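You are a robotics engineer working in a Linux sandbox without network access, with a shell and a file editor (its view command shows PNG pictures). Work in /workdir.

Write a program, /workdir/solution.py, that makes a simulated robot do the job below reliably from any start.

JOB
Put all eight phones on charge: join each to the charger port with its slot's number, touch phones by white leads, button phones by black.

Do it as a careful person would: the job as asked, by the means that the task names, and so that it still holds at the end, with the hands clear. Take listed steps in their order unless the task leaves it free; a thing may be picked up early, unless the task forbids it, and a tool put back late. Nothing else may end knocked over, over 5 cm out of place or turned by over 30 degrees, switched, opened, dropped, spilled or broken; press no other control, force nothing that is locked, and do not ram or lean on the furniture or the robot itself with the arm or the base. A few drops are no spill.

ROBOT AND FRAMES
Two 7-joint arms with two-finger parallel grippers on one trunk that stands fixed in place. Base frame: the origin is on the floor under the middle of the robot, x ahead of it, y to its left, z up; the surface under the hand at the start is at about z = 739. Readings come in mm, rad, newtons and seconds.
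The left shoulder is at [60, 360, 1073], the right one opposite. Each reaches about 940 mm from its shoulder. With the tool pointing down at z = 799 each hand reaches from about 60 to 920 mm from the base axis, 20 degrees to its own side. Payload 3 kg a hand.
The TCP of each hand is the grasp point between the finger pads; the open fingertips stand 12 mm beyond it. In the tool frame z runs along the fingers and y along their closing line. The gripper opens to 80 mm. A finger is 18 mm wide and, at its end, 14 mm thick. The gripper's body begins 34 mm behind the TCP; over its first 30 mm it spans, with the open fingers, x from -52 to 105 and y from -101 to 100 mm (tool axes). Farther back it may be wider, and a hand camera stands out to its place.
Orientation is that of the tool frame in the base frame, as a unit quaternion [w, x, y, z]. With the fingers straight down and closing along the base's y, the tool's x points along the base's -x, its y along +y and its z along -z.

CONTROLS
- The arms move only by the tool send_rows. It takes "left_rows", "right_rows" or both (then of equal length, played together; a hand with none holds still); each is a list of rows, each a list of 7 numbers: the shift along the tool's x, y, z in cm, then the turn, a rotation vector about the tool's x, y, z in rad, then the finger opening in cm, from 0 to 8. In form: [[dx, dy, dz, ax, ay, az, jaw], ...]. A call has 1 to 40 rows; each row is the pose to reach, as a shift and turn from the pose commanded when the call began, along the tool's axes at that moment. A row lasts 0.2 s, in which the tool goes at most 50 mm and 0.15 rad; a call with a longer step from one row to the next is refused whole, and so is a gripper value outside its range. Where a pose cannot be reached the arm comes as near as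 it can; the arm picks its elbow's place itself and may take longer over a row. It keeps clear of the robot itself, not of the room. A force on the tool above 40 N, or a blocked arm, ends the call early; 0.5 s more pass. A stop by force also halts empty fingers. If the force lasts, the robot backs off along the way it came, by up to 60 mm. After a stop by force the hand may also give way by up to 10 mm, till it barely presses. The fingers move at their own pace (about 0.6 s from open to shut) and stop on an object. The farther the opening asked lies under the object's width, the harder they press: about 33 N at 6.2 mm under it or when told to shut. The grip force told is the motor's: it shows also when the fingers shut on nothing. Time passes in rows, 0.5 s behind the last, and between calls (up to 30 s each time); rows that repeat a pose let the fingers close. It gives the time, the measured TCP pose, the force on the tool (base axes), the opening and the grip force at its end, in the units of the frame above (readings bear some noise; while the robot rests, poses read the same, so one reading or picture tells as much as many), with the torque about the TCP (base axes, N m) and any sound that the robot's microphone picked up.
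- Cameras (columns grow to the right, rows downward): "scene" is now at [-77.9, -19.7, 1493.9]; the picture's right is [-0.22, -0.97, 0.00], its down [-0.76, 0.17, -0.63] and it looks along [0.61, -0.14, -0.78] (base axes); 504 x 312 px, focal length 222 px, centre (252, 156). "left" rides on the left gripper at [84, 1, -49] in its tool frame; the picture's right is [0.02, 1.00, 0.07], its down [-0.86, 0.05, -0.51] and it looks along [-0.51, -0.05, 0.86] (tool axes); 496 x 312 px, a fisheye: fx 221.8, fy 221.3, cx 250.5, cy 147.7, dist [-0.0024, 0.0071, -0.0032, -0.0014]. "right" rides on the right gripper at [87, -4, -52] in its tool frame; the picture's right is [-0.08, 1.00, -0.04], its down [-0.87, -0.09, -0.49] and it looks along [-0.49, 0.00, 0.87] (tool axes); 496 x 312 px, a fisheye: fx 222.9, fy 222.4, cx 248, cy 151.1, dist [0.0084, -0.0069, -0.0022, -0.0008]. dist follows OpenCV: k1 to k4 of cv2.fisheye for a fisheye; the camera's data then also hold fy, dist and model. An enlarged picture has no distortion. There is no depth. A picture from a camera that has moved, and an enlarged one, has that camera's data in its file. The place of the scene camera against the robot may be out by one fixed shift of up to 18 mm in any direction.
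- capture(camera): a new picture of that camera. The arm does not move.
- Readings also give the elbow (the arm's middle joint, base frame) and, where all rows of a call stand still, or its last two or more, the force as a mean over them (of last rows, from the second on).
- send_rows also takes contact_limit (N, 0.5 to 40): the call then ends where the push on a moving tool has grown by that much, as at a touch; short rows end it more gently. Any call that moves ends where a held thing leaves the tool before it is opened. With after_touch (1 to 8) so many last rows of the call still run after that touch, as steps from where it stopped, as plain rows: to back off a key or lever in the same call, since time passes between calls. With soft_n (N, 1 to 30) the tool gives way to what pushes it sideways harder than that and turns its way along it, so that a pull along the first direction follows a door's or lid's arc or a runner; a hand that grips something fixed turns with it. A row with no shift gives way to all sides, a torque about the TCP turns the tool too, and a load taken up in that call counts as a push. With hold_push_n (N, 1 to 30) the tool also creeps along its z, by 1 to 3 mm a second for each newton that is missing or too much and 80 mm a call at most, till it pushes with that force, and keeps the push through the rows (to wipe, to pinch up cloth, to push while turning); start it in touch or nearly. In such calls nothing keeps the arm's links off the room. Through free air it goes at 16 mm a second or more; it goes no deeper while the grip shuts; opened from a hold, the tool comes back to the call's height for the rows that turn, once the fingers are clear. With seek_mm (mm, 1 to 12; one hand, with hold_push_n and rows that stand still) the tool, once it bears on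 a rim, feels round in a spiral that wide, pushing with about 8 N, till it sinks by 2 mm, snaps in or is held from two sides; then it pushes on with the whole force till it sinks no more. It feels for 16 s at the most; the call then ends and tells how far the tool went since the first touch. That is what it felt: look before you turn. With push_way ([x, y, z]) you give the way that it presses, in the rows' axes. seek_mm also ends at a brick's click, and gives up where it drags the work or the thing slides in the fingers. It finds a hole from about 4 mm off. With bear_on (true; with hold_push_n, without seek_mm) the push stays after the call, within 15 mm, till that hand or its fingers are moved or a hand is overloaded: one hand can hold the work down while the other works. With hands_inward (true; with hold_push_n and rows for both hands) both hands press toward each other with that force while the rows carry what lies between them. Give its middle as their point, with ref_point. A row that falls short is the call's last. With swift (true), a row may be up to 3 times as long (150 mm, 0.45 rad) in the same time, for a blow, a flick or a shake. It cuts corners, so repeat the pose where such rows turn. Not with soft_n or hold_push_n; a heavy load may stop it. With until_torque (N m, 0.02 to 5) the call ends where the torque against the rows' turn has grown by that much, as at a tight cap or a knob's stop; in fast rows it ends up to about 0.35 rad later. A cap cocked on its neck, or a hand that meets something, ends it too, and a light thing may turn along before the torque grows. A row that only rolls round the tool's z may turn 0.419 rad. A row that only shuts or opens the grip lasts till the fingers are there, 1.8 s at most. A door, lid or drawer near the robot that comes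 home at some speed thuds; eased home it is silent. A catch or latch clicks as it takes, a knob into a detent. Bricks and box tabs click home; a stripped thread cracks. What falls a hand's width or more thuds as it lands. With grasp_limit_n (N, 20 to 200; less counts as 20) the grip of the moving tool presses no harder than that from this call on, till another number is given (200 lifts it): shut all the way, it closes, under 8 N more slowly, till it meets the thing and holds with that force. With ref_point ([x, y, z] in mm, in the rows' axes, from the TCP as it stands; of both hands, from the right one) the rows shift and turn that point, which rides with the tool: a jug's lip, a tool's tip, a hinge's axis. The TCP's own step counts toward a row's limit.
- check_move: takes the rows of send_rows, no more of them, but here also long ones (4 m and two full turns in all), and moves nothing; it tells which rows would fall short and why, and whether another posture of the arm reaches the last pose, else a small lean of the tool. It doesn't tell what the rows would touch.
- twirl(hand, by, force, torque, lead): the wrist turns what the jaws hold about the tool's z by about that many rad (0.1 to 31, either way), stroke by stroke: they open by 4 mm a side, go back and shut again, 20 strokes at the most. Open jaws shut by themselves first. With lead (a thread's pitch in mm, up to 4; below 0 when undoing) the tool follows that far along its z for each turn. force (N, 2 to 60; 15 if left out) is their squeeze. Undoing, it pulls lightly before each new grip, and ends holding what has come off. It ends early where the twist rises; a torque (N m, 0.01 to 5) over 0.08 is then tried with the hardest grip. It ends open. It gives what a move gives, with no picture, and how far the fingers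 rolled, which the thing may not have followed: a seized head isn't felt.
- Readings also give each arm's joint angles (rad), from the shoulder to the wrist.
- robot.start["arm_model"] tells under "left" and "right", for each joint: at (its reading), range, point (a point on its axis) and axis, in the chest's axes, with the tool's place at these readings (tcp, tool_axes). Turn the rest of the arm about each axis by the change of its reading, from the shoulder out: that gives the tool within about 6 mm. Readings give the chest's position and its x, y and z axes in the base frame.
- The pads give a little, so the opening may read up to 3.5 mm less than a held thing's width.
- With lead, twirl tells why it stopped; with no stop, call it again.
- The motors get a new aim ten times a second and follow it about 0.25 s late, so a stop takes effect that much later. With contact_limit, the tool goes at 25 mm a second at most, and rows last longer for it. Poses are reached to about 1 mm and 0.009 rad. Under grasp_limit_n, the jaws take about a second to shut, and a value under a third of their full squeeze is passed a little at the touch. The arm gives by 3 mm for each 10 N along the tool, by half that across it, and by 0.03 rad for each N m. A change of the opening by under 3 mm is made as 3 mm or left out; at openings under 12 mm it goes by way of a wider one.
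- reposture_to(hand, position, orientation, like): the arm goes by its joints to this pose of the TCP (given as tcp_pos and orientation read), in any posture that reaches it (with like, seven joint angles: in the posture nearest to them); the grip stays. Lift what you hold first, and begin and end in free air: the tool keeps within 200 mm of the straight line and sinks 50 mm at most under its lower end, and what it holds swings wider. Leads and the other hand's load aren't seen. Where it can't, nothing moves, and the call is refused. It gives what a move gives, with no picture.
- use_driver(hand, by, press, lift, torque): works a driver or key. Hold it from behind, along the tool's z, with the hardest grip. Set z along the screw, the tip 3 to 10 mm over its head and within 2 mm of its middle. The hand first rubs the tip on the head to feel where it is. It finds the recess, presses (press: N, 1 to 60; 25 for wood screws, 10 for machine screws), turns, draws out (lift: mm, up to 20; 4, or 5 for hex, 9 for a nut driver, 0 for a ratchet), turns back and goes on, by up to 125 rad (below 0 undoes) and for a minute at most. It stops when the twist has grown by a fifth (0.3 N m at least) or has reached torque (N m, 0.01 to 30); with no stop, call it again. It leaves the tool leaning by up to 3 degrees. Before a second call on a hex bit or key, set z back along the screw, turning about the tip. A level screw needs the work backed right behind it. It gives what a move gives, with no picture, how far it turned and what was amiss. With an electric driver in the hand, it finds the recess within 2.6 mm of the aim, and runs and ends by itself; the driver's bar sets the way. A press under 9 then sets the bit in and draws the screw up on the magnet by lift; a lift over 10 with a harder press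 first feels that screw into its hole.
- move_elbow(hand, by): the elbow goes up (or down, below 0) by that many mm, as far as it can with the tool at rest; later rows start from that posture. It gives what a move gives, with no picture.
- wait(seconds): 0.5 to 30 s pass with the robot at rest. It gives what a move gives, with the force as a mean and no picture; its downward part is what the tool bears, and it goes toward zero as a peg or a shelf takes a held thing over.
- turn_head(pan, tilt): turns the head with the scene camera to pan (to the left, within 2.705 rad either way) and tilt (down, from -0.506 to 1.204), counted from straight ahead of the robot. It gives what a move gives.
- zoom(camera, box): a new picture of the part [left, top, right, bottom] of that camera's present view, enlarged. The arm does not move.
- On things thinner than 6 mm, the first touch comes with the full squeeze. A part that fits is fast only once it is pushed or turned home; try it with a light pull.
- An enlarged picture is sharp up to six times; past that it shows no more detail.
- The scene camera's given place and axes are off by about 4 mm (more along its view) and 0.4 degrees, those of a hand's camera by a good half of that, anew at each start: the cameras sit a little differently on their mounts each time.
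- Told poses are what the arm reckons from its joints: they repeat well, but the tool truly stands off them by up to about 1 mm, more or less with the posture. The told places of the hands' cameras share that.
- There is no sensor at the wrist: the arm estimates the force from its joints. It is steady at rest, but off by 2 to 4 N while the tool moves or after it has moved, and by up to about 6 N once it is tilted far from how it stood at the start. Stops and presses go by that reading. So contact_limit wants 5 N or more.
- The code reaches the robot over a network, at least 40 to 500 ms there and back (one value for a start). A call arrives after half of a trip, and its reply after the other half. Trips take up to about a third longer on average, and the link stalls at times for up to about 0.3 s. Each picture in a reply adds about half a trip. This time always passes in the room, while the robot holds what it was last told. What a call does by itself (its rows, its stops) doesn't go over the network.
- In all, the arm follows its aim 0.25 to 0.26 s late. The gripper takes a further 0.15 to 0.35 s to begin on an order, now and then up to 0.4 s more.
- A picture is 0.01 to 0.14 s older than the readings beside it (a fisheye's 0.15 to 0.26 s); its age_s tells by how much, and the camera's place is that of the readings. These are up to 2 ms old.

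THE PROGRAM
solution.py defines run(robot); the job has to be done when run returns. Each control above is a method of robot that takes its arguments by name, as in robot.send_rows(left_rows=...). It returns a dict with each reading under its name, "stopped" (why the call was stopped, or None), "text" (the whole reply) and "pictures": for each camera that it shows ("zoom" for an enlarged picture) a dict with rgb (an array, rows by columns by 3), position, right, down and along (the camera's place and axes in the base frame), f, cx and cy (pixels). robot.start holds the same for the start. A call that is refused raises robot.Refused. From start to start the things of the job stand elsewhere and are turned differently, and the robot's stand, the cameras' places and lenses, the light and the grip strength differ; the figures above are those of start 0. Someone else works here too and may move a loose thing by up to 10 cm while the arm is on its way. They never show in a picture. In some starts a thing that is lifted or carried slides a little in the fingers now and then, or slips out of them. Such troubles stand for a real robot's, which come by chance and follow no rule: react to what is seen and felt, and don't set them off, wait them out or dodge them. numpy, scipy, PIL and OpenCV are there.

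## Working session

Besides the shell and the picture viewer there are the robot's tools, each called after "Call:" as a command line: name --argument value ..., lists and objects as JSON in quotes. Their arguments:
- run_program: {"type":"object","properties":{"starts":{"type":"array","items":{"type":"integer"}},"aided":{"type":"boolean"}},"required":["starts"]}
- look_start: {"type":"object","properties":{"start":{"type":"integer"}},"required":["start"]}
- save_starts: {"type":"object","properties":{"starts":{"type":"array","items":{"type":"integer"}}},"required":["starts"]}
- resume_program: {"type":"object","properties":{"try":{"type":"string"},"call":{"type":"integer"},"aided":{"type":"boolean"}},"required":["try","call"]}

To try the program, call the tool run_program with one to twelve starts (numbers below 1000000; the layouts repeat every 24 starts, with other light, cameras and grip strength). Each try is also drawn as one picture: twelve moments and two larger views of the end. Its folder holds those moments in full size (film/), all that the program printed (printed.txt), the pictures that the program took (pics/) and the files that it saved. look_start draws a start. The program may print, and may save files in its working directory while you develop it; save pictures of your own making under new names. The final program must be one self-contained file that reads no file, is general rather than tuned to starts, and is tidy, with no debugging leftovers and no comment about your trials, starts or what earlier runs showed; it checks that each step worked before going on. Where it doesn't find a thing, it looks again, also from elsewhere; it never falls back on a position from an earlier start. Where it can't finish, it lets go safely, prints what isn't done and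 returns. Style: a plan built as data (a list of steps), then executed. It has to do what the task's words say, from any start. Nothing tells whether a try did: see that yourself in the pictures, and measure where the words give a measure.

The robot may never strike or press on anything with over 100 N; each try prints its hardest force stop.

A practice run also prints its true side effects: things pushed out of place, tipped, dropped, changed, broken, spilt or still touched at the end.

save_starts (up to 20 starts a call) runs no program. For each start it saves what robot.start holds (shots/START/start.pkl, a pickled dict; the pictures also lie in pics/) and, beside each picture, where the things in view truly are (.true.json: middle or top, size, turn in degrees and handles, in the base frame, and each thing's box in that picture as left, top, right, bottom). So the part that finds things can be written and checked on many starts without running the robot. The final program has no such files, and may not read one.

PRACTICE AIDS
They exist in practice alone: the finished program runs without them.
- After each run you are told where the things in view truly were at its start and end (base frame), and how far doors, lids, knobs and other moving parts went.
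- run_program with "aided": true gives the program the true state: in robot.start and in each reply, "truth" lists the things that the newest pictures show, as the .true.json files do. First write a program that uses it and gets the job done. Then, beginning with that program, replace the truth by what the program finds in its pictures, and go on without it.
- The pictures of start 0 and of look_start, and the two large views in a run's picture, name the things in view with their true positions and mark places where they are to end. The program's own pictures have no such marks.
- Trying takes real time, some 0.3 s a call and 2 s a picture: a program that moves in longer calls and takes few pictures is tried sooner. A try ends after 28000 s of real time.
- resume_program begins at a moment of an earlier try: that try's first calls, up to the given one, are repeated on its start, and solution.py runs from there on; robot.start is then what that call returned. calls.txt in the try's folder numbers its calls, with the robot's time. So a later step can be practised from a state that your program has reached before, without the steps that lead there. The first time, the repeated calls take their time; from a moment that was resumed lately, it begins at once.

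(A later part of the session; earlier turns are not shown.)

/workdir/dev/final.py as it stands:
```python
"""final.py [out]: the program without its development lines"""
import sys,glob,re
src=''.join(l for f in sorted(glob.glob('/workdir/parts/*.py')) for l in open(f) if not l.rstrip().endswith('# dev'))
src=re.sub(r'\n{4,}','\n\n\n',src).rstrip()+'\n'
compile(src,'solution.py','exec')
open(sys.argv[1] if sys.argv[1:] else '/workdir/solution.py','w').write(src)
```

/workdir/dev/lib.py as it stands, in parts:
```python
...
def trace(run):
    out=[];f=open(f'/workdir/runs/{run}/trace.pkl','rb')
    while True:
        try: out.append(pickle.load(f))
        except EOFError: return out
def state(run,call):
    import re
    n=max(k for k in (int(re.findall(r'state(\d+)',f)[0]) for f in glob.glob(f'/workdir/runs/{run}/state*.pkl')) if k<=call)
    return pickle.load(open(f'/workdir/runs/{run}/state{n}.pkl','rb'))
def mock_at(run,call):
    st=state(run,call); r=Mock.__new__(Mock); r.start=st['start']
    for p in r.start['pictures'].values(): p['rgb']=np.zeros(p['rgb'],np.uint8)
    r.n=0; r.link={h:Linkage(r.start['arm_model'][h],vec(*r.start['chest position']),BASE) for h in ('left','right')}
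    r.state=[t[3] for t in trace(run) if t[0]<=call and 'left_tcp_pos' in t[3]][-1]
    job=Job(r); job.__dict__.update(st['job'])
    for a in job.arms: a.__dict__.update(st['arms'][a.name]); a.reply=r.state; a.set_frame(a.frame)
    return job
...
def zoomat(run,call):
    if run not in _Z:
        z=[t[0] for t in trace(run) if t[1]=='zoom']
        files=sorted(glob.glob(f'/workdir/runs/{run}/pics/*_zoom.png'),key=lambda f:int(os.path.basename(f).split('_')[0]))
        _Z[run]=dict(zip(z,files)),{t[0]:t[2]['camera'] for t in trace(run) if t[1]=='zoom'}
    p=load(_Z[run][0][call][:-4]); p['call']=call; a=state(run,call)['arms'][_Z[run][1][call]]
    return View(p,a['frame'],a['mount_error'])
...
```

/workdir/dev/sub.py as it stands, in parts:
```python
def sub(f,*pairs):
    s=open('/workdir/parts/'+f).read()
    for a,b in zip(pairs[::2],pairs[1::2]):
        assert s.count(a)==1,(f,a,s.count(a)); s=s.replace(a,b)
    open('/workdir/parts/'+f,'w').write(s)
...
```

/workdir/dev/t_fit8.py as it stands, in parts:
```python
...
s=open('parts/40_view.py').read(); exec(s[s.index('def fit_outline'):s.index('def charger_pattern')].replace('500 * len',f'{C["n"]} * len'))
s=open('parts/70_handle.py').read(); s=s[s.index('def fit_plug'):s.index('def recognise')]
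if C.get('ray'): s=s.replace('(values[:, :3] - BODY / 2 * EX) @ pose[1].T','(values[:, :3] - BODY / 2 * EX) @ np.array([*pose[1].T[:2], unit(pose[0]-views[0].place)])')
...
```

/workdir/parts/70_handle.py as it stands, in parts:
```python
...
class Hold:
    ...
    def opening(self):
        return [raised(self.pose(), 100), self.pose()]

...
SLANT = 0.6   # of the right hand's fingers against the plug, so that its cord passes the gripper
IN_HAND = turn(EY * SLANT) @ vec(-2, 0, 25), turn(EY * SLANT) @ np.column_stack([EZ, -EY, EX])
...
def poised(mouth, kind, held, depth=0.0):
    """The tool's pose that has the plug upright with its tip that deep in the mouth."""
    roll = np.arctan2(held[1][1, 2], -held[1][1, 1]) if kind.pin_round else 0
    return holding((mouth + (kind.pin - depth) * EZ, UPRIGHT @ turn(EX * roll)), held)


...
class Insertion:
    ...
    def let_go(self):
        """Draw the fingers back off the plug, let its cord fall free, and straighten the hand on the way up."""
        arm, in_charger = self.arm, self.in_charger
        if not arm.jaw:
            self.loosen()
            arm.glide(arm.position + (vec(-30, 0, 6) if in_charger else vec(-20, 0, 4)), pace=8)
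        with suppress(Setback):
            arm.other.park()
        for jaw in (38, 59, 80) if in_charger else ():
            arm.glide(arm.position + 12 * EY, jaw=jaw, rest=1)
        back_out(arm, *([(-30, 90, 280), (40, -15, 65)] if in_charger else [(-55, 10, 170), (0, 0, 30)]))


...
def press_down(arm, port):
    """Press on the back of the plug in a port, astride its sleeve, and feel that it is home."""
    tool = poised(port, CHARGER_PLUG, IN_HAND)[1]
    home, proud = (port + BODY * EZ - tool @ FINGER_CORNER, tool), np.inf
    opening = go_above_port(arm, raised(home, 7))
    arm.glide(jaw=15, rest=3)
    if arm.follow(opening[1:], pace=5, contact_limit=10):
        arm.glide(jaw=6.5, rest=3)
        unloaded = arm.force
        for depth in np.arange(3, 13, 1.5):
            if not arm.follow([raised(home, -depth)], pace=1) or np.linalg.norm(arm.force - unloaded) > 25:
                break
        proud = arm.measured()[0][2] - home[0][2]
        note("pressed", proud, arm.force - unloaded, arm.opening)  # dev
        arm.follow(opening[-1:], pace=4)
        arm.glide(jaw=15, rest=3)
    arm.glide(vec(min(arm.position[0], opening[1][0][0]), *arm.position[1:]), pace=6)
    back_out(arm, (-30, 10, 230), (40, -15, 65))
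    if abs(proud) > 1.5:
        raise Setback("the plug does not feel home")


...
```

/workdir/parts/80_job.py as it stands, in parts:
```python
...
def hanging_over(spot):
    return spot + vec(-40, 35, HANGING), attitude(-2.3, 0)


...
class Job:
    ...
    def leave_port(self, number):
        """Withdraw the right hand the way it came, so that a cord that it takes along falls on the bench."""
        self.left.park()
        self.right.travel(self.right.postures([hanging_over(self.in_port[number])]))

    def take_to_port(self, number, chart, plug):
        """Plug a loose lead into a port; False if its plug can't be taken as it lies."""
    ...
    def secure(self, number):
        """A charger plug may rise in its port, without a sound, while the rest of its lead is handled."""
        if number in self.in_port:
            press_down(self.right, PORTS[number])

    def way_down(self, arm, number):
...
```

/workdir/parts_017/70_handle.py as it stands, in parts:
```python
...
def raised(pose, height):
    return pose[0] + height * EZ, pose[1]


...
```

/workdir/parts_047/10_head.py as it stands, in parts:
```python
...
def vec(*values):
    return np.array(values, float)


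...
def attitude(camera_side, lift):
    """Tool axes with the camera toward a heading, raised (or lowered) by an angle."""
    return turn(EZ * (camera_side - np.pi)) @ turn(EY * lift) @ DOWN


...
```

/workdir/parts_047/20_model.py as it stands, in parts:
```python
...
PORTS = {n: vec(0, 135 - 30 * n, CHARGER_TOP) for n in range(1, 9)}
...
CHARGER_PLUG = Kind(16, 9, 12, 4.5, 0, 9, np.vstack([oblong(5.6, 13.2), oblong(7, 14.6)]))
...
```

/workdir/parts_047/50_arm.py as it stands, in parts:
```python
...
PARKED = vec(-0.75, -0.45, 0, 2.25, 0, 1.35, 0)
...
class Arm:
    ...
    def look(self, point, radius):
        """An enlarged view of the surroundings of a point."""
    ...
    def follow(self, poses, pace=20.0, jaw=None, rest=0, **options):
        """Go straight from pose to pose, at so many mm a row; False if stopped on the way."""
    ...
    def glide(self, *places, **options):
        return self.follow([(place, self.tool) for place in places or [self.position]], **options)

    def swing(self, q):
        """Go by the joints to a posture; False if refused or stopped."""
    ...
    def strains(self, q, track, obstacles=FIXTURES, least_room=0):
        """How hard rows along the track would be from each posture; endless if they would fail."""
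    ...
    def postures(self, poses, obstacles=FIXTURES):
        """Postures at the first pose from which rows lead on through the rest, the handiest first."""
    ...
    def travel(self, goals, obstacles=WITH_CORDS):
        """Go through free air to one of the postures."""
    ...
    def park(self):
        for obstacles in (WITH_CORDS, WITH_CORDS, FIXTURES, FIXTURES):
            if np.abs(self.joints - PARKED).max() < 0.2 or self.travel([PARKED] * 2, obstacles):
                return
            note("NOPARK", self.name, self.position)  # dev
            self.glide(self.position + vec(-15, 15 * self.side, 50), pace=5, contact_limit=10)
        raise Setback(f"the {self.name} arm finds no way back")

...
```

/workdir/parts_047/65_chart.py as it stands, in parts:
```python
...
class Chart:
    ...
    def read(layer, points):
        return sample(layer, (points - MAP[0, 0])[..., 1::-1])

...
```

View /workdir/runs/052_start66/film.png

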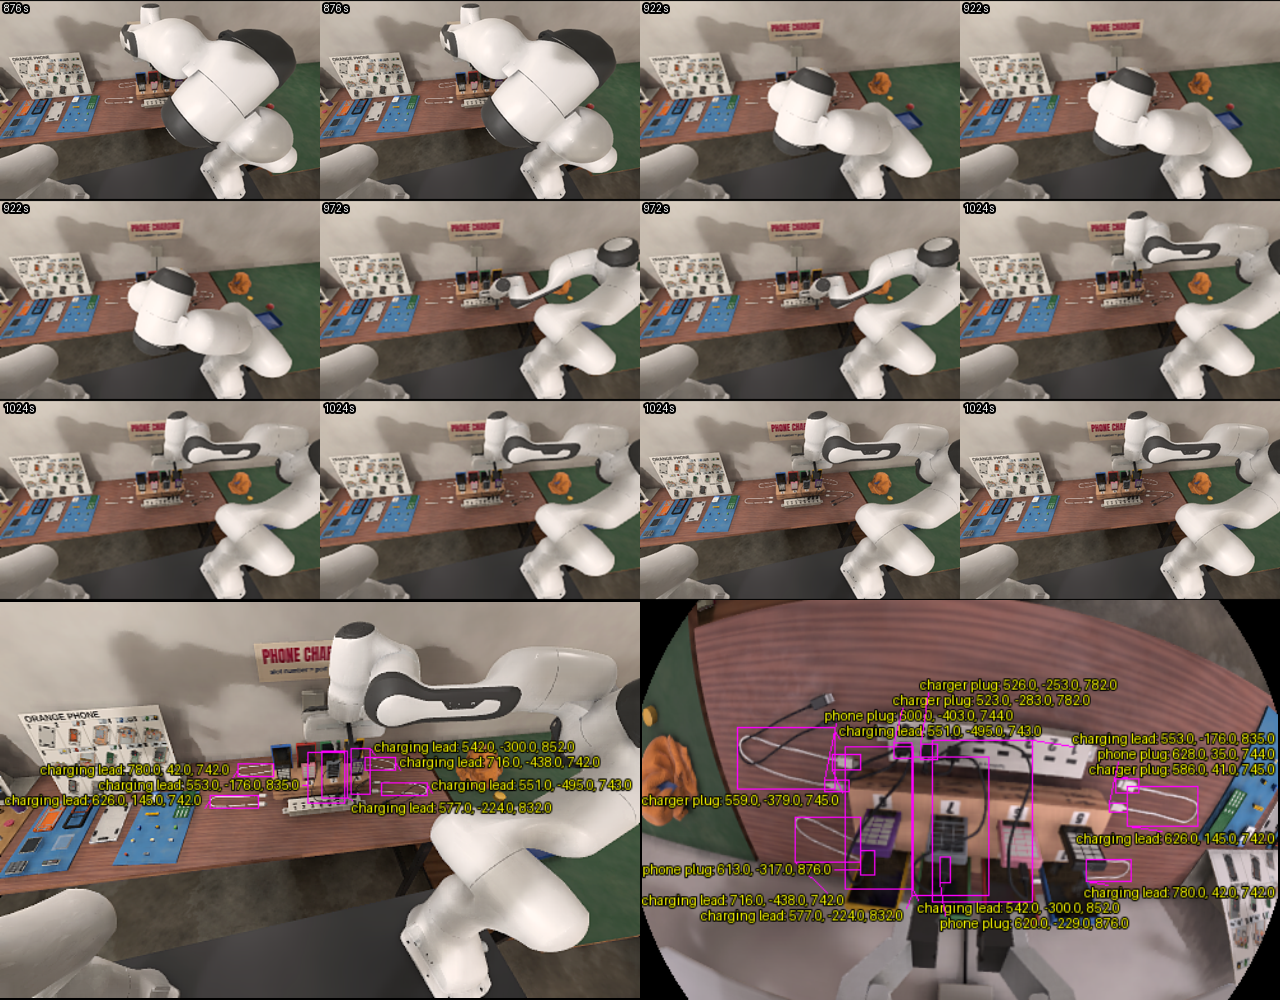

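```bash
cd /workdir && cp runs/035_start66/state597.pkl runs/052_start66/ && python - <<'E'
exec(open('dev/lib.py').read())
o,A=state('035_start66',597)['arms']['left']['frame']
for t in trace('052_start66'):
    r=t[3]
    if t[0]>632: break
    lead=[th for th in r['truth'] if th['name']=='charging lead' and th['centre'][2]>800][0]
    pp=[((np.array(th['centre'])-o)@A).round().astype(int) for th in r['truth'] if th['name']=='phone plug' and th['centre'][2]>800][:1]
    print(t[0],t[1][:3],((np.array(r['right_tcp_pos'])-o)@A).round().astype(int),(np.array(r['right_contact_force'])@A).round().astype(int),r['right_grip_width'],'S'*bool(r['stopped']),int(lead['top_z']-o[2]),((np.array(lead['corners'])-o)@A).round().astype(int).tolist(),*pp)
E
grep -n "^HAND" -B2 -A14 parts/30_kin.py
```

```text
598 rep [-53 -75 189] [-1  1  1] 12.5  176 [[-61, -118, 93], [-69, -146, 97], [80, -143, 176], [89, -132, 157]] [  89 -132  136]
599 sen [-53 -75 189] [-1  1  1] 15.6  176 [[-61, -118, 93], [-69, -146, 97], [80, -143, 176], [89, -132, 157]] [  89 -132  136]
600 sen [-29 -76  75] [-2  1  2] 15.6  176 [[-61, -118, 93], [-69, -146, 97], [80, -143, 176], [89, -132, 157]] [  89 -132  136]
601 sen [ -4 -76  70] [-4  1  1] 15.6  176 [[-66, -143, 96], [82, -145, 174], [92, -133, 157], [-59, -118, 94]] [  92 -133  135]
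602 sen [ -4 -75  70] [-3  1  2] 3.6  176 [[-66, -142, 97], [82, -145, 174], [92, -133, 157], [-59, -117, 94]] [  92 -133  135]
603 sen [ -3 -75  70] [-4  2 -2] 3.6  176 [[-66, -142, 97], [82, -145, 174], [92, -133, 157], [-58, -116, 94]] [  92 -133  135]
604 sen [ -3 -75  70] [-3  2 -2] 3.6  176 [[-66, -142, 97], [82, -145, 174], [92, -133, 157], [-59, -117, 94]] [  92 -133  135]
605 sen [ -4 -75  70] [-3  1 -5] 3.6  176 [[-66, -143, 97], [82, -145, 174], [92, -133, 157], [-59, -117, 94]] [  92 -133  135]
606 sen [ -4 -75  70] [-3  1 -9] 3.6  176 [[-66, -143, 97], [82, -145, 174], [92, -133, 157], [-59, -117, 94]] [  92 -133  135]
607 sen [ -3 -76  72] [-4  1 -8] 3.6  176 [[-65, -143, 98], [83, -145, 174], [92, -133, 157], [-58, -117, 96]] [  92 -133  135]
608 sen [ -3 -76  72] [-3  1 -1] 3.6  176 [[-65, -143, 98], [83, -145, 174], [92, -133, 157], [-58, -117, 96]] [  92 -133  135]
609 sen [ -3 -76  72] [-2  1  1] 15.3  176 [[-65, -144, 97], [83, -145, 174], [92, -133, 157], [-59, -118, 96]] [  92 -133  135]
610 sen [-53 -75 190] [-3  0  0] 15.6  176 [[-59, -119, 96], [-67, -145, 100], [84, -143, 176], [92, -133, 157]] [  92 -133  135]
611 rep [ -50 -106  196] [-3 -1 -1] 15.6  176 [[-59, -119, 96], [-67, -145, 100], [84, -143, 176], [92, -133, 157]] [  92 -133  135]
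612 sen [ -50 -106  196] [-3 -2 -1] 15.6  176 [[-59, -119, 96], [-67, -145, 100], [84, -143, 176], [92, -133, 157]] [  92 -133  135]
613 sen [ -26 -106   81] [-3 -2  2] 15.6  176 [[-59, -119, 96], [-67, -145, 100], [84, -143, 176], [92, -133, 157]] [  92 -133  135]
614 sen [   0 -105   76] [-3 -1 -1] 15.6  176 [[-39, -138, 85], [-36, -177, 95], [90, -136, 176], [92, -133, 157]] [  92 -133  135]
615 sen [   0 -105   76] [-3 -2  1] 7.0  176 [[-39, -136, 86], [-35, -175, 95], [88, -140, 177], [92, -133, 157]] [  92 -133  135]
616 sen [   0 -106   69] [-3 -2 11] 7.0  176 [[-42, -137, 81], [-45, -173, 91], [90, -136, 176], [92, -133, 157]] [  92 -133  135]
617 sen [   0 -106   69] [-3 -3 14] 7.0  176 [[-42, -137, 81], [-45, -173, 91], [90, -136, 176], [92, -133, 157]] [  92 -133  135]
618 sen [   0 -106   69] [-5 -3 20] 7.0  176 [[-45, -141, 82], [-45, -173, 91], [90, -136, 176], [92, -133, 157]] [  92 -133  135]
619 sen [   0 -106   69] [-6 -3 23] 7.0  176 [[-45, -141, 82], [-45, -173, 91], [90, -136, 176], [92, -133, 157]] [  92 -133  135]
620 sen [   0 -106   69] [-6 -2 26] 7.0  176 [[-45, -141, 82], [-45, -173, 91], [90, -136, 176], [92, -133, 157]] [  92 -133  135]
621 sen [   1 -105   75] [-4 -3 -2] 7.0  176 [[-41, -135, 79], [-43, -170, 94], [88, -139, 177], [92, -133, 157]] [  92 -133  135]
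622 sen [   1 -105   76] [-4 -2 -1] 14.8  176 [[-42, -139, 80], [-44, -170, 95], [88, -139, 177], [92, -133, 157]] [  92 -133  135]
623 sen [ -25 -105   77] [-2 -2  2] 14.8  176 [[-55, -128, 88], [-61, -158, 95], [87, -139, 177], [92, -133, 157]] [  92 -133  135]
624 sen [-52 -96 209] [-1  0 -2] 14.8  217 [[-62, -116, 203], [83, -138, 178], [89, -132, 157], [-54, -100, 218]] [  89 -132  136]
625 sen [-51 -95 220] [ 0 -1 -4] 14.8 S 230 [[-63, -109, 221], [82, -138, 178], [88, -132, 157], [-63, -108, 225]] [  89 -132  136]
626 sen [  13 -120  142] [-3 -2  1] 12.0  177 [[-34, -117, 153], [74, -151, 172], [92, -133, 157], [-34, -94, 134]] [  92 -133  135]
627 sen [   4 -117  277] [-2 -1  1] 12.0  177 [[-54, -118, 172], [84, -141, 178], [92, -133, 157], [-52, -100, 163]] [  92 -133  135]
628 sen [-56 -95 307] [-2  0  1] 12.0  177 [[-54, -118, 172], [84, -141, 178], [92, -133, 157], [-52, -100, 163]] [  92 -133  135]
629 rep [-49 -75 196] [-2 -3  0] 12.0  177 [[-54, -118, 172], [84, -141, 178], [92, -133, 157], [-52, -100, 163]] [  92 -133  135]
630 sen [-49 -75 196] [-1 -2  0] 14.8  177 [[-54, -118, 172], [84, -141, 178], [92, -133, 157], [-52, -100, 163]] [  92 -133  135]
631 sen [-25 -75  81] [-3 -1  1] 14.8  175 [[-37, -128, 110], [80, -138, 175], [89, -132, 157], [-32, -99, 66]] [  89 -132  135]
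632 sen [  0 -75  76] [-5 -1  1] 15.1  175 [[-10, -130, 107], [79, -142, 173], [92, -133, 157], [-1, -101, 58]] [  92 -133  135]
13-
14-
15:HAND, FINGERS = hand_spheres(), slice(16)
16-
17-
18-def placed(spheres, position, axes):
19-    return position[..., None, :] + spheres[:, :3] @ np.swapaxes(axes, -1, -2)
20-
21-
22-def hand_gap(pose, obstacles, jaw=22):
23-    spheres = HAND.copy()
24-    spheres[FINGERS, 1] += np.sign(spheres[FINGERS, 1]) * (jaw - 22) / 2
25-    return gap(placed(spheres, *pose), HAND[:, 3], obstacles)
26-
27-
28-class Linkage:
29-    """Forward and inverse kinematics of one arm, for many postures at once."""
```

```bash
cd /workdir && python - <<'E'
exec(open('dev/sub.py').read())
sub('70_handle.py','''        arm.glide(jaw=6.5, rest=3)
''','''        arm.glide(jaw=7.2, rest=3)
''','''        arm.follow(opening[-1:], pace=4)
        arm.glide(jaw=15, rest=3)
    arm.glide(vec(min(arm.position[0], opening[1][0][0]), *arm.position[1:]), pace=6)
''','''        arm.follow([raised(home, proud + 2)], pace=4)
        arm.glide(jaw=15, rest=3)
    arm.glide(vec(min(arm.position[0], port[0] - 28), *arm.position[1:]), pace=6)
    arm.glide(jaw=80, rest=3)
''','''        arm, in_charger = self.arm, self.in_charger
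''','''        arm, in_charger = self.arm, self.in_charger
        if "truth" in arm.reply and in_charger: arm.robot.capture(camera="right"), arm.robot.capture(camera="left")  # dev
''')
sub('80_job.py','''        if number in self.in_port:
            press_down(self.right, PORTS[number])
''','''        if number == 8 and not hasattr(self, "shot"): self.dev_looks()  # dev
        if number in self.in_port:
            press_down(self.right, PORTS[number])
        if number == 1: self.dev_looks()  # dev

    def dev_looks(self):  # dev
        arm, self.shot = self.right, True  # dev
        self.left.park(); arm.glide(jaw=0, rest=2)  # dev
        for place in ((-45, 0, 170), (-70, -70, 135), (-70, 70, 135), (-110, 0, 110), (-70, 0, 135)):  # dev
            if arm.travel(arm.postures([(vec(*place), attitude(np.pi, -SLANT))])):  # dev
                note("LOOK", place, [arm.look(vec(0, y, 42), 62).picture["call"] for y in (60, -60)])  # dev
        if "truth" in arm.reply: self.robot.capture(camera="right")  # dev
''','''        self.right.travel(self.right.postures([hanging_over(self.in_port[number])]))
''','''        self.right.travel(self.right.postures([hanging_over(self.in_port[number])]))
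        if "truth" in self.right.reply: self.right.park(); self.robot.capture(camera="scene")  # dev
''')
E
cat > /tmp/r2.py <<'E'
exec(open('/workdir/dev/lib.py').read())
note=lambda *a:None
print([zoomat('047_start88',c).picture['rgb'].shape for c in (1139,1140,1167,1168)], [t[2] for t in trace('047_start88') if t[0] in (1139,1140,1167,1168)])
for run,s in [('044',k) for k in (72,73,77)]+[('047',k) for k in (85,87,89,92,95)]:
    j=mock_at(f'{run}_start{s}',41); R=j.right; out=[]; R.swing(PARKED); j.left.swing(PARKED)
    for place in ((-45, 0, 170), (-70, -70, 135), (-70, 70, 135), (-110, 0, 110), (-70, 0, 135)):
        op=[(vec(*place), attitude(np.pi, -SLANT))]
        q=R.postures(op); st=R.strains(q,op); n=j.robot.n
        out.append(f'{len(q)}/{st.min(initial=9):.2f}/{R.travel(q)}{j.robot.n-n}')
    print(s%24,int(R.frame[0][0]),*out)
print(attitude(np.pi,-SLANT)-poised(PORTS[1], CHARGER_PLUG, IN_HAND)[1])
E
python /tmp/r2.py; python dev/mk.py; grep -n "def survey" -A22 parts/65_chart.py
```

```text
[(496, 496, 3), (496, 496, 3), (496, 496, 3), (496, 496, 3)] [{'camera': 'right', 'box': [166, 144, 300, 278]}, {'camera': 'left', 'box': [212, 139, 266, 194]}, {'camera': 'left', 'box': [147, 0, 429, 271]}, {'camera': 'left', 'box': [154, 101, 297, 244]}]
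0 457 19/0.21/True3 9/0.47/True2 20/0.16/True2 10/0.36/True1 11/0.25/True1
1 448 10/0.36/True2 7/0.61/True2 14/0.35/True2 2/1.49/True4 5/0.71/True1
5 422 20/0.28/True2 10/0.39/True2 19/0.17/True2 17/0.26/True1 18/0.22/True1
13 551 20/0.07/True2 20/0.11/True2 20/0.05/True2 20/0.10/True1 20/0.08/True1
15 406 18/0.24/True2 12/0.29/True2 19/0.13/True2 19/0.21/True1 20/0.19/True1
17 442 20/0.17/True2 15/0.23/True2 20/0.10/True2 20/0.18/True1 20/0.14/True1
20 398 20/0.25/True2 10/0.39/True2 18/0.17/True2 15/0.25/True1 18/0.22/True1
23 423 20/0.17/True2 17/0.21/True2 16/0.09/True2 20/0.18/True1 20/0.17/True1
[[0. 0. 0.]
 [0. 0. 0.]
 [0. 0. 0.]]
174:def survey(arms, side, stand, colour):
175-    """Chart one side of the bench with its plugs of one colour, by that side's arm if it reaches the stand."""
176-    pose = stand * (1, side, 1), attitude(side * np.pi / 2, 0.2)
177-    tiles = [(50, 200, 340), (-75, 90, 165), (-75, 340, 165), (180, 340, 165), (200, 120, 165)]
178-    for arm in sorted(arms, key=lambda arm: arm.side != side):
179-        goals = arm.postures([pose], WITH_CORDS)
180-        if len(goals):
181-            arm.other.park()
182-        if arm.travel(goals):
183-            chart = Chart([arm.look(vec(x, side * y, 0), radius) for x, y, radius in tiles])
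184-            cv2.imwrite(f"chart{'RLL'[side + 1]}{CALLS[0]:04d}.png", chart.image[::-1, ::-1, ::-1].astype(np.uint8))  # dev
185-            for likely in chart.likely_plugs(colour)[:6]:
186-                plug, score = recognise([arm.look(likely.at(-10), 60)], likely, vec(5, 3, 0, 1.57, 0.2, 0.12))
187-                if plug.likeness + score > 1.25:
188-                    (chart.chargers if plug.kind is CHARGER_PLUG else chart.ends).append(replace(plug, pitch=0.0))
189-            note("plugs", [(p.kind.width, *p.place[:2].round().astype(int).tolist(), round(np.degrees(p.yaw)), round(np.degrees(p.roll)), round(float(p.likeness), 2)) for p in chart.chargers + chart.ends])  # dev
190-            return chart
191-    return None
192-
193-
```

```bash
cd /workdir && python - <<'E'
exec(open('dev/sub.py').read())
sub('80_job.py','vec(0, y, 42), 62).picture["call"] for y in (60, -60)','vec(0, y, 42), 34).picture["call"] for y in (90, 30, -30, -90)')
E
python dev/mk.py; python dev/final.py /tmp/fin.py; python dev/chk.py /tmp/fin.py; cp -r parts parts_053
```

```text
2077 lines; longest 120
```

Call:
run_program --starts '[96,97,98,99,100,101,102,103,104,105,106,107]' --aided true

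```text
start 96: the program ran to its end; ended at 3383 s after 2134 calls; force stops 0; side effects: none; picture: runs/053_start96/film.png
truly, at the start (base frame, mm): charging lead middle [549.0, 139.0, 744.0]; charger plug middle [525.0, 31.0, 746.0], turned 178.0 degrees; phone plug middle [567.0, 31.0, 746.0], turned 178.0 degrees; charging lead middle [744.0, 25.0, 744.0]; charger plug middle [682.0, -67.0, 746.0], turned 157.0 degrees; phone plug middle [722.0, -83.0, 746.0], turned 157.0 degrees; charging lead middle [480.0, -530.0, 745.0]; charger plug middle [473.0, -418.0, 746.0], turned -2.0 degrees; phone plug middle [511.0, -426.0, 746.0], turned -5.0 degrees; charging lead middle [573.0, -573.0, 744.0]; charger plug middle [541.0, -467.0, 746.0], turned 6.0 degrees; phone plug middle [583.0, -464.0, 746.0], turned 6.0 degrees; charging lead middle [382.0, 99.0, 744.0]; charger plug middle [357.0, -9.0, 747.0], turned 178.0 degrees; phone plug middle [399.0, -13.0, 746.0], turned 178.0 degrees; charging lead middle [344.0, 8.0, 744.0]
truly, at the end (base frame, mm): charging lead middle [522.0, -312.0, 870.0]; charger plug middle [459.0, -202.0, 784.0], turned -97.0 degrees; phone plug middle [604.0, -366.0, 916.0], turned 81.0 degrees; charging lead middle [527.0, -240.0, 858.0]; charger plug middle [462.0, -172.0, 783.0], turned -97.0 degrees; phone plug middle [614.0, -279.0, 916.0], turned 81.0 degrees; charging lead middle [346.0, -711.0, 690.0]; charger plug middle [269.0, -816.0, 750.0], turned 50.0 degrees; charging lead middle [541.0, -169.0, 853.0]; charger plug middle [466.0, -143.0, 784.0], turned -97.0 degrees; phone plug middle [624.0, -192.0, 916.0], turned -99.0 degrees; charging lead middle [499.0, -307.0, 843.0]; charger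 plug middle [448.0, -291.0, 783.0], turned -95.0 degrees; phone plug middle [542.0, -271.0, 878.0], turned 84.0 degrees; charging lead middle [456.0, -365.0, 840.0]; charger plug middle [445.0, -321.0, 783.0], turned -97.0 degrees
Not done: connect 1 (no white lead could be laid ready)

start 97: the program ran to its end; ended at 3295 s after 1981 calls; force stops 0; side effects: none; picture: runs/053_start97/film.png
truly, at the start (base frame, mm): charging lead middle [444.0, 23.0, 744.0]; charger plug middle [474.0, -92.0, 745.0], turned -158.0 degrees; phone plug middle [513.0, -51.0, 744.0], turned -161.0 degrees; charging lead middle [627.0, 1.0, 742.0]; charger plug middle [665.0, -103.0, 745.0], turned -149.0 degrees; phone plug middle [700.0, -80.0, 744.0], turned -149.0 degrees; charging lead middle [526.0, -615.0, 742.0]; charger plug middle [498.0, -508.0, 745.0], turned 4.0 degrees; phone plug middle [540.0, -506.0, 744.0], turned 4.0 degrees; charging lead middle [678.0, -606.0, 742.0]; charger plug middle [644.0, -501.0, 745.0], turned 7.0 degrees; phone plug middle [686.0, -497.0, 744.0], turned 7.0 degrees; charging lead middle [324.0, -30.0, 742.0]; charger plug middle [293.0, -136.0, 745.0], turned 175.0 degrees; phone plug middle [335.0, -142.0, 745.0], turned 175.0 degrees; charging lead middle [416.0, 43.0, 743.0]
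truly, at the end (base frame, mm): charging lead middle [520.0, -364.0, 857.0]; charger plug middle [449.0, -269.0, 782.0], turned -86.0 degrees; phone plug middle [621.0, -405.0, 914.0], turned 91.0 degrees; charging lead middle [528.0, -281.0, 867.0]; charger plug middle [447.0, -239.0, 782.0], turned -86.0 degrees; phone plug middle [616.0, -318.0, 914.0], turned 91.0 degrees; charging lead middle [530.0, -219.0, 850.0]; charger plug middle [446.0, -209.0, 782.0], turned -86.0 degrees; phone plug middle [610.0, -230.0, 914.0], turned -88.0 degrees; charging lead middle [523.0, -153.0, 853.0]; charger plug middle [444.0, -179.0, 782.0], turned -86.0 degrees; phone plug middle [605.0, -142.0, 914.0], turned -88.0 degrees; charging lead middle [506.0, -400.0, 833.0]; charger plug middle [457.0, -388.0, 782.0], turned -86.0 degrees; phone plug middle [549.0, -409.0, 876.0], turned 93.0 degrees; charging lead middle [497.0, -378.0, 831.0]

start 98: the program ran to its end; ended at 3448 s after 1879 calls; force stops 0; side effects: none; picture: runs/053_start98/film.png
truly, at the start (base frame, mm): charging lead middle [497.0, 367.0, 736.0]; charger plug middle [460.0, 262.0, 738.0], turned 171.0 degrees; phone plug middle [501.0, 257.0, 738.0], turned 171.0 degrees; charging lead middle [619.0, 374.0, 736.0]; charger plug middle [572.0, 274.0, 738.0], turned 166.0 degrees; phone plug middle [613.0, 265.0, 738.0], turned 166.0 degrees; charging lead middle [530.0, -320.0, 736.0]; charger plug middle [520.0, -210.0, 738.0], turned -6.0 degrees; phone plug middle [562.0, -215.0, 738.0], turned -6.0 degrees; charging lead middle [765.0, -154.0, 736.0]; charging lead middle [311.0, 308.0, 736.0]; charger plug middle [299.0, 198.0, 738.0], turned -175.0 degrees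; phone plug middle [341.0, 199.0, 738.0], turned -175.0 degrees; charging lead middle [375.0, 310.0, 736.0]; charger plug middle [382.0, 200.0, 738.0], turned -166.0 degrees; phone plug middle [423.0, 208.0, 738.0], turned -166.0 degrees
truly, at the end (base frame, mm): charging lead middle [556.0, -56.0, 874.0]; charger plug middle [459.0, 19.0, 776.0], turned -83.0 degrees; phone plug middle [637.0, -110.0, 908.0], turned 97.0 degrees; charging lead middle [541.0, 1.0, 864.0]; charger plug middle [458.0, 49.0, 775.0], turned -83.0 degrees; phone plug middle [630.0, -20.0, 908.0], turned 95.0 degrees; charging lead middle [535.0, 33.0, 876.0]; charger plug middle [454.0, 79.0, 775.0], turned -83.0 degrees; phone plug middle [620.0, 67.0, 908.0], turned -85.0 degrees; charging lead middle [524.0, 102.0, 876.0]; charger plug middle [450.0, 109.0, 775.0], turned -83.0 degrees; phone plug middle [609.0, 155.0, 907.0], turned -85.0 degrees; charging lead middle [516.0, -118.0, 824.0]; charger plug middle [475.0, -101.0, 775.0], turned -83.0 degrees; phone plug middle [569.0, -116.0, 870.0], turned 97.0 degrees; charging lead middle [500.0, -85.0, 832.0]

start 99: the program ran to its end; ended at 3136 s after 2012 calls; force stops 0; side effects: none; picture: runs/053_start99/film.png
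truly, at the start (base frame, mm): charging lead middle [568.0, 219.0, 741.0]; charger plug middle [548.0, 110.0, 743.0], turned -179.0 degrees; phone plug middle [590.0, 112.0, 743.0], turned -179.0 degrees; charging lead middle [700.0, 258.0, 741.0]; charger plug middle [633.0, 169.0, 743.0], turned 154.0 degrees; phone plug middle [672.0, 152.0, 743.0], turned 154.0 degrees; charging lead middle [560.0, -445.0, 741.0]; charger plug middle [533.0, -343.0, 743.0], turned 2.0 degrees; phone plug middle [569.0, -333.0, 743.0], turned 0.0 degrees; charging lead middle [755.0, -395.0, 741.0]; charger plug middle [708.0, -295.0, 743.0], turned 14.0 degrees; charging lead middle [405.0, 166.0, 741.0]; charger plug middle [399.0, 56.0, 743.0], turned -172.0 degrees; phone plug middle [441.0, 59.0, 743.0], turned -172.0 degrees; charging lead middle [508.0, 285.0, 741.0]; charger plug middle [492.0, 181.0, 743.0], turned -180.0 degrees
truly, at the end (base frame, mm): charging lead middle [590.0, -119.0, 864.0]; charger plug middle [508.0, -32.0, 780.0], turned 88.0 degrees; phone plug middle [665.0, -132.0, 913.0], turned 86.0 degrees; charging lead middle [584.0, -163.0, 859.0]; charger plug middle [505.0, -62.0, 781.0], turned -94.0 degrees; phone plug middle [660.0, -220.0, 913.0], turned 84.0 degrees; charging lead middle [579.0, -37.0, 867.0]; charger plug middle [510.0, -2.0, 780.0], turned -93.0 degrees; phone plug middle [672.0, -45.0, 913.0], turned -96.0 degrees; charging lead middle [584.0, 2.0, 874.0]; charger plug middle [512.0, 28.0, 780.0], turned -94.0 degrees; phone plug middle [677.0, 43.0, 913.0], turned -95.0 degrees; charging lead middle [546.0, -201.0, 831.0]; charger plug middle [498.0, -182.0, 780.0], turned -93.0 degrees; phone plug middle [588.0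, -215.0, 875.0], turned 86.0 degrees; charging lead middle [558.0, -134.0, 835.0]

start 100: the program ran to its end; ended at 3283 s after 1851 calls; force stops 0; side effects: none; picture: runs/053_start100/film.png
truly, at the start (base frame, mm): charging lead middle [615.0, 222.0, 746.0]; charger plug middle [603.0, 113.0, 748.0], turned -175.0 degrees; phone plug middle [645.0, 117.0, 747.0], turned -175.0 degrees; charging lead middle [732.0, 190.0, 746.0]; charger plug middle [737.0, 79.0, 748.0], turned -166.0 degrees; phone plug middle [778.0, 90.0, 747.0], turned -166.0 degrees; charging lead middle [540.0, -476.0, 746.0]; charger plug middle [543.0, -365.0, 748.0], turned -13.0 degrees; phone plug middle [584.0, -376.0, 747.0], turned -13.0 degrees; charging lead middle [743.0, -417.0, 746.0]; charging lead middle [432.0, 185.0, 746.0]; charger plug middle [415.0, 75.0, 748.0], turned -178.0 degrees; phone plug middle [457.0, 74.0, 748.0], turned -178.0 degrees; charging lead middle [537.0, 157.0, 746.0]; charger plug middle [522.0, 47.0, 748.0], turned -177.0 degrees; phone plug middle [564.0, 47.0, 748.0], turned -177.0 degrees
truly, at the end (base frame, mm): charging lead middle [609.0, -253.0, 873.0]; charger plug middle [533.0, -146.0, 785.0], turned -94.0 degrees; phone plug middle [686.0, -302.0, 918.0], turned 85.0 degrees; charging lead middle [610.0, -182.0, 870.0]; charger plug middle [534.0, -116.0, 785.0], turned -94.0 degrees; phone plug middle [692.0, -215.0, 917.0], turned 87.0 degrees; charging lead middle [615.0, -109.0, 856.0]; charger plug middle [536.0, -87.0, 786.0], turned -94.0 degrees; phone plug middle [698.0, -128.0, 918.0], turned -96.0 degrees; charging lead middle [614.0, -80.0, 860.0]; charger plug middle [539.0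, -56.0, 785.0], turned -94.0 degrees; phone plug middle [703.0, -39.0, 917.0], turned -95.0 degrees; charging lead middle [574.0, -286.0, 838.0]; charger plug middle [525.0, -266.0, 785.0], turned -94.0 degrees; phone plug middle [614.0, -298.0, 880.0], turned 86.0 degrees; charging lead middle [585.0, -254.0, 847.0]

start 101: the program ran to its end; ended at 4893 s after 3327 calls; force stops 0; side effects: none; picture: runs/053_start101/film.png
truly, at the start (base frame, mm): charging lead middle [508.0, 172.0, 734.0]; charger plug middle [473.0, 67.0, 736.0], turned 173.0 degrees; phone plug middle [515.0, 63.0, 736.0], turned 173.0 degrees; charging lead middle [719.0, 45.0, 734.0]; phone plug middle [697.0, -64.0, 736.0], turned 152.0 degrees; charging lead middle [440.0, -542.0, 734.0]; charger plug middle [437.0, -431.0, 736.0], turned -9.0 degrees; phone plug middle [478.0, -439.0, 736.0], turned -9.0 degrees; charging lead middle [621.0, -499.0, 734.0]; charger plug middle [592.0, -392.0, 736.0], turned 4.0 degrees; phone plug middle [634.0, -391.0, 736.0], turned 4.0 degrees; charging lead middle [358.0, 123.0, 734.0]; charger plug middle [327.0, 17.0, 736.0], turned 174.0 degrees; phone plug middle [368.0, 10.0, 737.0], turned 174.0 degrees; charging lead middle [413.0, 234.0, 734.0]; charger plug middle [425.0, 124.0, 736.0], turned -163.0 degrees
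truly, at the end (base frame, mm): charging lead middle [508.0, -237.0, 870.0]; charger plug middle [428.0, -139.0, 773.0], turned 84.0 degrees; phone plug middle [577.0, -303.0, 906.0], turned 84.0 degrees; charging lead middle [505.0, -172.0, 868.0]; charger plug middle [431.0, -109.0, 774.0], turned 85.0 degrees; phone plug middle [585.0, -215.0, 906.0], turned 84.0 degrees; charging lead middle [506.0, -104.0, 852.0]; charger plug middle [434.0, -80.0, 774.0], turned -97.0 degrees; phone plug middle [595.0, -128.0, 906.0], turned -97.0 degrees; charging lead middle [494.0, -67.0, 867.0]; charger plug middle [436.0, -50.0, 774.0], turned -96.0 degrees; phone plug middle [600.0, -40.0, 906.0], turned -98.0 degrees; charging lead middle [463.0, -281.0, 825.0]; charger plug middle [416.0, -259.0, 774.0], turned -96.0 degrees; phone plug middle [504.0, -295.0, 868.0], turned 84.0 degrees; charging lead middle [484.0, -203.0, 837.0]

start 102: the program ran to its end; ended at 3324 s after 1950 calls; force stops 0; side effects: none; picture: runs/053_start102/film.png
truly, at the start (base frame, mm): charging lead middle [554.0, 267.0, 745.0]; charger plug middle [516.0, 163.0, 747.0], turned 171.0 degrees; phone plug middle [558.0, 158.0, 747.0], turned 171.0 degrees; charging lead middle [698.0, 140.0, 745.0]; charging lead middle [525.0, -428.0, 745.0]; charger plug middle [495.0, -321.0, 747.0], turned 5.0 degrees; phone plug middle [537.0, -319.0, 747.0], turned 5.0 degrees; charging lead middle [718.0, -437.0, 745.0]; charger plug middle [696.0, -329.0, 747.0], turned 0.0 degrees; phone plug middle [738.0, -330.0, 747.0], turned 0.0 degrees; charging lead middle [405.0, 196.0, 745.0]; charger plug middle [385.0, 91.0, 747.0], turned 172.0 degrees; phone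 plug middle [427.0, 82.0, 747.0], turned 172.0 degrees; charging lead middle [475.0, 289.0, 745.0]; charger plug middle [435.0, 186.0, 747.0], turned 170.0 degrees; phone plug middle [476.0, 176.0, 747.0], turned 170.0 degrees
truly, at the end (base frame, mm): charging lead middle [550.0, -160.0, 873.0]; charger plug middle [471.0, -61.0, 784.0], turned -93.0 degrees; phone plug middle [628.0, -215.0, 916.0], turned 86.0 degrees; charging lead middle [553.0, -118.0, 874.0]; charger plug middle [472.0, -31.0, 784.0], turned 89.0 degrees; phone plug middle [632.0, -128.0, 917.0], turned 88.0 degrees; charging lead middle [553.0, -61.0, 883.0]; charger plug middle [474.0, -1.0, 784.0], turned -92.0 degrees; phone plug middle [636.0, -40.0, 917.0], turned -94.0 degrees; charging lead middle [557.0, -2.0, 892.0]; charger plug middle [476.0, 29.0, 784.0], turned -93.0 degrees; phone plug middle [640.0, 48.0, 917.0], turned -93.0 degrees; charging lead middle [513.0, -200.0, 835.0]; charger plug middle [466.0, -182.0, 785.0], turned -92.0 degrees; phone plug middle [556.0, -212.0, 879.0], turned 88.0 degrees; charging lead middle [499.0, -161.0, 830.0]

start 103: the program ran to its end; ended at 3229 s after 1854 calls; force stops 0; side effects: none; picture: runs/053_start103/film.png
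truly, at the start (base frame, mm): charging lead middle [546.0, 241.0, 742.0]; charger plug middle [507.0, 137.0, 744.0], turned 170.0 degrees; phone plug middle [548.0, 131.0, 744.0], turned 170.0 degrees; charging lead middle [652.0, 233.0, 742.0]; charger plug middle [634.0, 124.0, 744.0], turned -178.0 degrees; phone plug middle [676.0, 126.0, 744.0], turned -178.0 degrees; charging lead middle [467.0, -419.0, 742.0]; charger plug middle [454.0, -309.0, 744.0], turned -4.0 degrees; phone plug middle [496.0, -314.0, 744.0], turned -4.0 degrees; charging lead middle [551.0, -505.0, 742.0]; charger plug middle [523.0, -398.0, 744.0], turned 4.0 degrees; phone plug middle [565.0, -396.0, 744.0], turned 4.0 degrees; charging lead middle [384.0, 295.0, 742.0]; charger plug middle [353.0, 198.0, 744.0], turned 168.0 degrees; phone plug middle [394.0, 187.0, 745.0], turned 168.0 degrees; charging lead middle [393.0, 108.0, 742.0]
truly, at the end (base frame, mm): charging lead middle [516.0, -213.0, 870.0]; charger plug middle [446.0, -97.0, 782.0], turned -96.0 degrees; phone plug middle [594.0, -260.0, 914.0], turned 83.0 degrees; charging lead middle [522.0, -139.0, 863.0]; charger plug middle [449.0, -67.0, 782.0], turned -96.0 degrees; phone plug middle [603.0, -173.0, 914.0], turned 84.0 degrees; charging lead middle [536.0, -42.0, 884.0]; charger plug middle [455.0, -7.0, 781.0], turned -96.0 degrees; phone plug middle [620.0, 2.0, 914.0], turned -96.0 degrees; charging lead middle [514.0, -99.0, 873.0]; charger plug middle [453.0, -38.0, 782.0], turned -96.0 degrees; phone plug middle [612.0, -86.0, 914.0], turned -98.0 degrees; charging lead middle [469.0, -262.0, 843.0]; charger plug middle [433.0, -217.0, 782.0], turned -96.0 degrees; phone plug middle [522.0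, -253.0, 876.0], turned 84.0 degrees; charging lead middle [472.0, -210.0, 832.0]

start 104: the program ran to its end; ended at 4501 s after 2520 calls; force stops 0; side effects: ch lead1 a on the floor; ch lead1 b on the floor; picture: runs/053_start104/film.png
truly, at the start (base frame, mm): charging lead middle [523.0, 267.0, 743.0]; charger plug middle [488.0, 162.0, 745.0], turned 172.0 degrees; phone plug middle [529.0, 158.0, 744.0], turned 172.0 degrees; charging lead middle [704.0, 299.0, 743.0]; charger plug middle [642.0, 212.0, 745.0], turned 147.0 degrees; phone plug middle [678.0, 190.0, 744.0], turned 147.0 degrees; charging lead middle [546.0, -365.0, 743.0]; charger plug middle [498.0, -265.0, 745.0], turned 15.0 degrees; phone plug middle [539.0, -255.0, 744.0], turned 15.0 degrees; charging lead middle [746.0, -250.0, 745.0]; charger plug middle [694.0, -165.0, 745.0], turned 39.0 degrees; phone plug middle [727.0, -140.0, 744.0], turned 39.0 degrees; charging lead middle [284.0, 187.0, 741.0]; charger plug middle [320.0, 82.0, 745.0], turned -150.0 degrees; phone plug middle [357.0, 101.0, 745.0], turned -150.0 degrees; charging lead middle [358.0, 274.0, 743.0]
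truly, at the end (base frame, mm): charging lead middle [557.0, -117.0, 875.0]; charger plug middle [464.0, -26.0, 782.0], turned -90.0 degrees; phone plug middle [628.0, -174.0, 915.0], turned 92.0 degrees; charging lead middle [163.0, 287.0, 5.0]; charging lead middle [551.0, -58.0, 873.0]; charger plug middle [463.0, 4.0, 782.0], turned -89.0 degrees; phone plug middle [627.0, -84.0, 915.0], turned -89.0 degrees; charging lead middle [534.0, -29.0, 873.0]; charger plug middle [463.0, 34.0, 782.0], turned -89.0 degrees; phone plug middle [627.0, 4.0, 915.0], turned -92.0 degrees; charging lead middle [510.0, -160.0, 830.0]; charger plug middle [464.0, -147.0, 782.0], turned -89.0 degrees; phone plug middle [556.0, -173.0, 877.0], turned 91.0 degrees; charging lead middle [495.0, -133.0, 836.0]; charger plug middle [463.0, -117.0, 783.0], turned -90.0 degrees; phone plug middle [555.0, -85.0, 876.0], turned 92.0 degrees
Not done: connect 1 (no white lead could be laid ready)

start 105: the program ran to its end; ended at 3158 s after 1913 calls; force stops 0; side effects: none; picture: runs/053_start105/film.png
truly, at the start (base frame, mm): charging lead middle [513.0, 236.0, 748.0]; charger plug middle [500.0, 126.0, 750.0], turned -176.0 degrees; phone plug middle [542.0, 130.0, 749.0], turned -176.0 degrees; charging lead middle [661.0, 292.0, 748.0]; charger plug middle [632.0, 185.0, 750.0], turned 176.0 degrees; phone plug middle [674.0, 183.0, 749.0], turned 176.0 degrees; charging lead middle [537.0, -406.0, 748.0]; charger plug middle [535.0, -295.0, 750.0], turned -10.0 degrees; phone plug middle [576.0, -303.0, 749.0], turned -10.0 degrees; charging lead middle [780.0, -397.0, 748.0]; charger plug middle [722.0, -307.0, 750.0], turned 29.0 degrees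; phone plug middle [760.0, -287.0, 749.0], turned 29.0 degrees; charging lead middle [331.0, 132.0, 748.0]; charger plug middle [322.0, 21.0, 750.0], turned -174.0 degrees; phone plug middle [364.0, 23.0, 750.0], turned -174.0 degrees; charging lead middle [382.0, 196.0, 748.0]
truly, at the end (base frame, mm): charging lead middle [563.0, -92.0, 870.0]; charger plug middle [478.0, -34.0, 787.0], turned -84.0 degrees; phone plug middle [649.0, -107.0, 919.0], turned 95.0 degrees; charging lead middle [578.0, -158.0, 861.0]; charger plug middle [481.0, -64.0, 787.0], turned -85.0 degrees; phone plug middle [658.0, -194.0, 920.0], turned 93.0 degrees; charging lead middle [551.0, -60.0, 883.0]; charger plug middle [475.0, -4.0, 787.0], turned -84.0 degrees; phone plug middle [641.0, -19.0, 919.0], turned -85.0 degrees; charging lead middle [539.0, 18.0, 873.0]; charger plug middle [472.0, 26.0, 787.0], turned -84.0 degrees; phone plug middle [632.0, 68.0, 920.0], turned -86.0 degrees; charging lead middle [542.0, -198.0, 842.0]; charger plug middle [492.0, -184.0, 787.0], turned -84.0 degrees; phone plug middle [585.0, -201.0, 882.0], turned 96.0 degrees; charging lead middle [526.0, -109.0, 835.0]

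start 106: the program ran to its end; ended at 4171 s after 2653 calls; force stops 0; side effects: none; picture: runs/053_start106/film.png
truly, at the start (base frame, mm): charging lead middle [629.0, 307.0, 748.0]; charger plug middle [602.0, 199.0, 751.0], turned 177.0 degrees; phone plug middle [644.0, 198.0, 750.0], turned 177.0 degrees; charging lead middle [856.0, 163.0, 748.0]; charging lead middle [658.0, -409.0, 748.0]; charger plug middle [649.0, -297.0, 751.0], turned 3.0 degrees; phone plug middle [669.0, -306.0, 750.0], turned 1.0 degrees; charging lead middle [730.0, -382.0, 748.0]; charger plug middle [714.0, -272.0, 751.0], turned -2.0 degrees; phone plug middle [756.0, -275.0, 750.0], turned -2.0 degrees; charging lead middle [476.0, 299.0, 749.0]; charger plug middle [435.0, 195.0, 751.0], turned 172.0 degrees; phone plug middle [476.0, 188.0, 751.0], turned 169.0 degrees; charging lead middle [485.0, 202.0, 748.0]; charger plug middle [478.0, 86.0, 751.0], turned -171.0 degrees; phone plug middle [521.0, 100.0, 751.0], turned -179.0 degrees
truly, at the end (base frame, mm): charging lead middle [673.0, -136.0, 870.0]; charger plug middle [581.0, -35.0, 788.0], turned -89.0 degrees; phone plug middle [747.0, -178.0, 920.0], turned 89.0 degrees; charging lead middle [673.0, 87.0, 880.0]; charger plug middle [579.0, 55.0, 788.0], turned 90.0 degrees; phone plug middle [742.0, 85.0, 920.0], turned -89.0 degrees; charging lead middle [666.0, -26.0, 876.0]; charger plug middle [579.0, 25.0, 788.0], turned -87.0 degrees; phone plug middle [743.0, -3.0, 920.0], turned -89.0 degrees; charging lead middle [664.0, -91.0, 876.0]; charger plug middle [580.0, -5.0, 788.0], turned -87.0 degrees; phone plug middle [745.0, -91.0, 920.0], turned 91.0 degrees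; charging lead middle [630.0, -170.0, 837.0]; charger plug middle [583.0, -156.0, 788.0], turned -88.0 degrees; phone plug middle [675.0, -180.0, 882.0], turned 91.0 degrees; charging lead middle [617.0, -134.0, 835.0]

start 107: the program ran to its end; ended at 3189 s after 2084 calls; force stops 0; side effects: none; picture: runs/053_start107/film.png
truly, at the start (base frame, mm): charging lead middle [545.0, 283.0, 734.0]; charger plug middle [532.0, 172.0, 736.0], turned -176.0 degrees; phone plug middle [574.0, 177.0, 736.0], turned -176.0 degrees; charging lead middle [772.0, 297.0, 734.0]; charger plug middle [731.0, 200.0, 736.0], turned 155.0 degrees; phone plug middle [770.0, 184.0, 736.0], turned 155.0 degrees; charging lead middle [636.0, -435.0, 734.0]; charger plug middle [590.0, -334.0, 736.0], turned 13.0 degrees; phone plug middle [632.0, -326.0, 736.0], turned 13.0 degrees; charging lead middle [741.0, -403.0, 734.0]; charger plug middle [749.0, -292.0, 736.0], turned -15.0 degrees; phone plug middle [789.0, -304.0, 736.0], turned -15.0 degrees; charging lead middle [401.0, 183.0, 734.0]; charger plug middle [366.0, 76.0, 736.0], turned 173.0 degrees; phone plug middle [408.0, 71.0, 736.0], turned 173.0 degrees; charging lead middle [462.0, 229.0, 734.0]
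truly, at the end (base frame, mm): charging lead middle [629.0, -153.0, 866.0]; charger plug middle [532.0, -54.0, 773.0], turned -84.0 degrees; phone plug middle [710.0, -183.0, 905.0], turned 95.0 degrees; charging lead middle [613.0, -79.0, 865.0]; charger plug middle [528.0, -24.0, 773.0], turned -84.0 degrees; phone plug middle [700.0, -96.0, 906.0], turned -82.0 degrees; charging lead middle [598.0, -26.0, 859.0]; charger plug middle [525.0, 5.0, 774.0], turned -84.0 degrees; phone plug middle [691.0, -9.0, 906.0], turned -85.0 degrees; charging lead middle [595.0, 25.0, 861.0]; charger plug middle [522.0, 36.0, 773.0], turned -84.0 degrees; phone plug middle [682.0, 79.0, 906.0], turned -86.0 degrees; charging lead middle [615.0, -179.0, 826.0]; charger plug middle [544.0, -174.0, 773.0], turned -84.0 degrees; phone plug middle [638.0, -190.0, 868.0], turned 97.0 degrees; charging lead middle [577.0, -159.0, 829.0]
```

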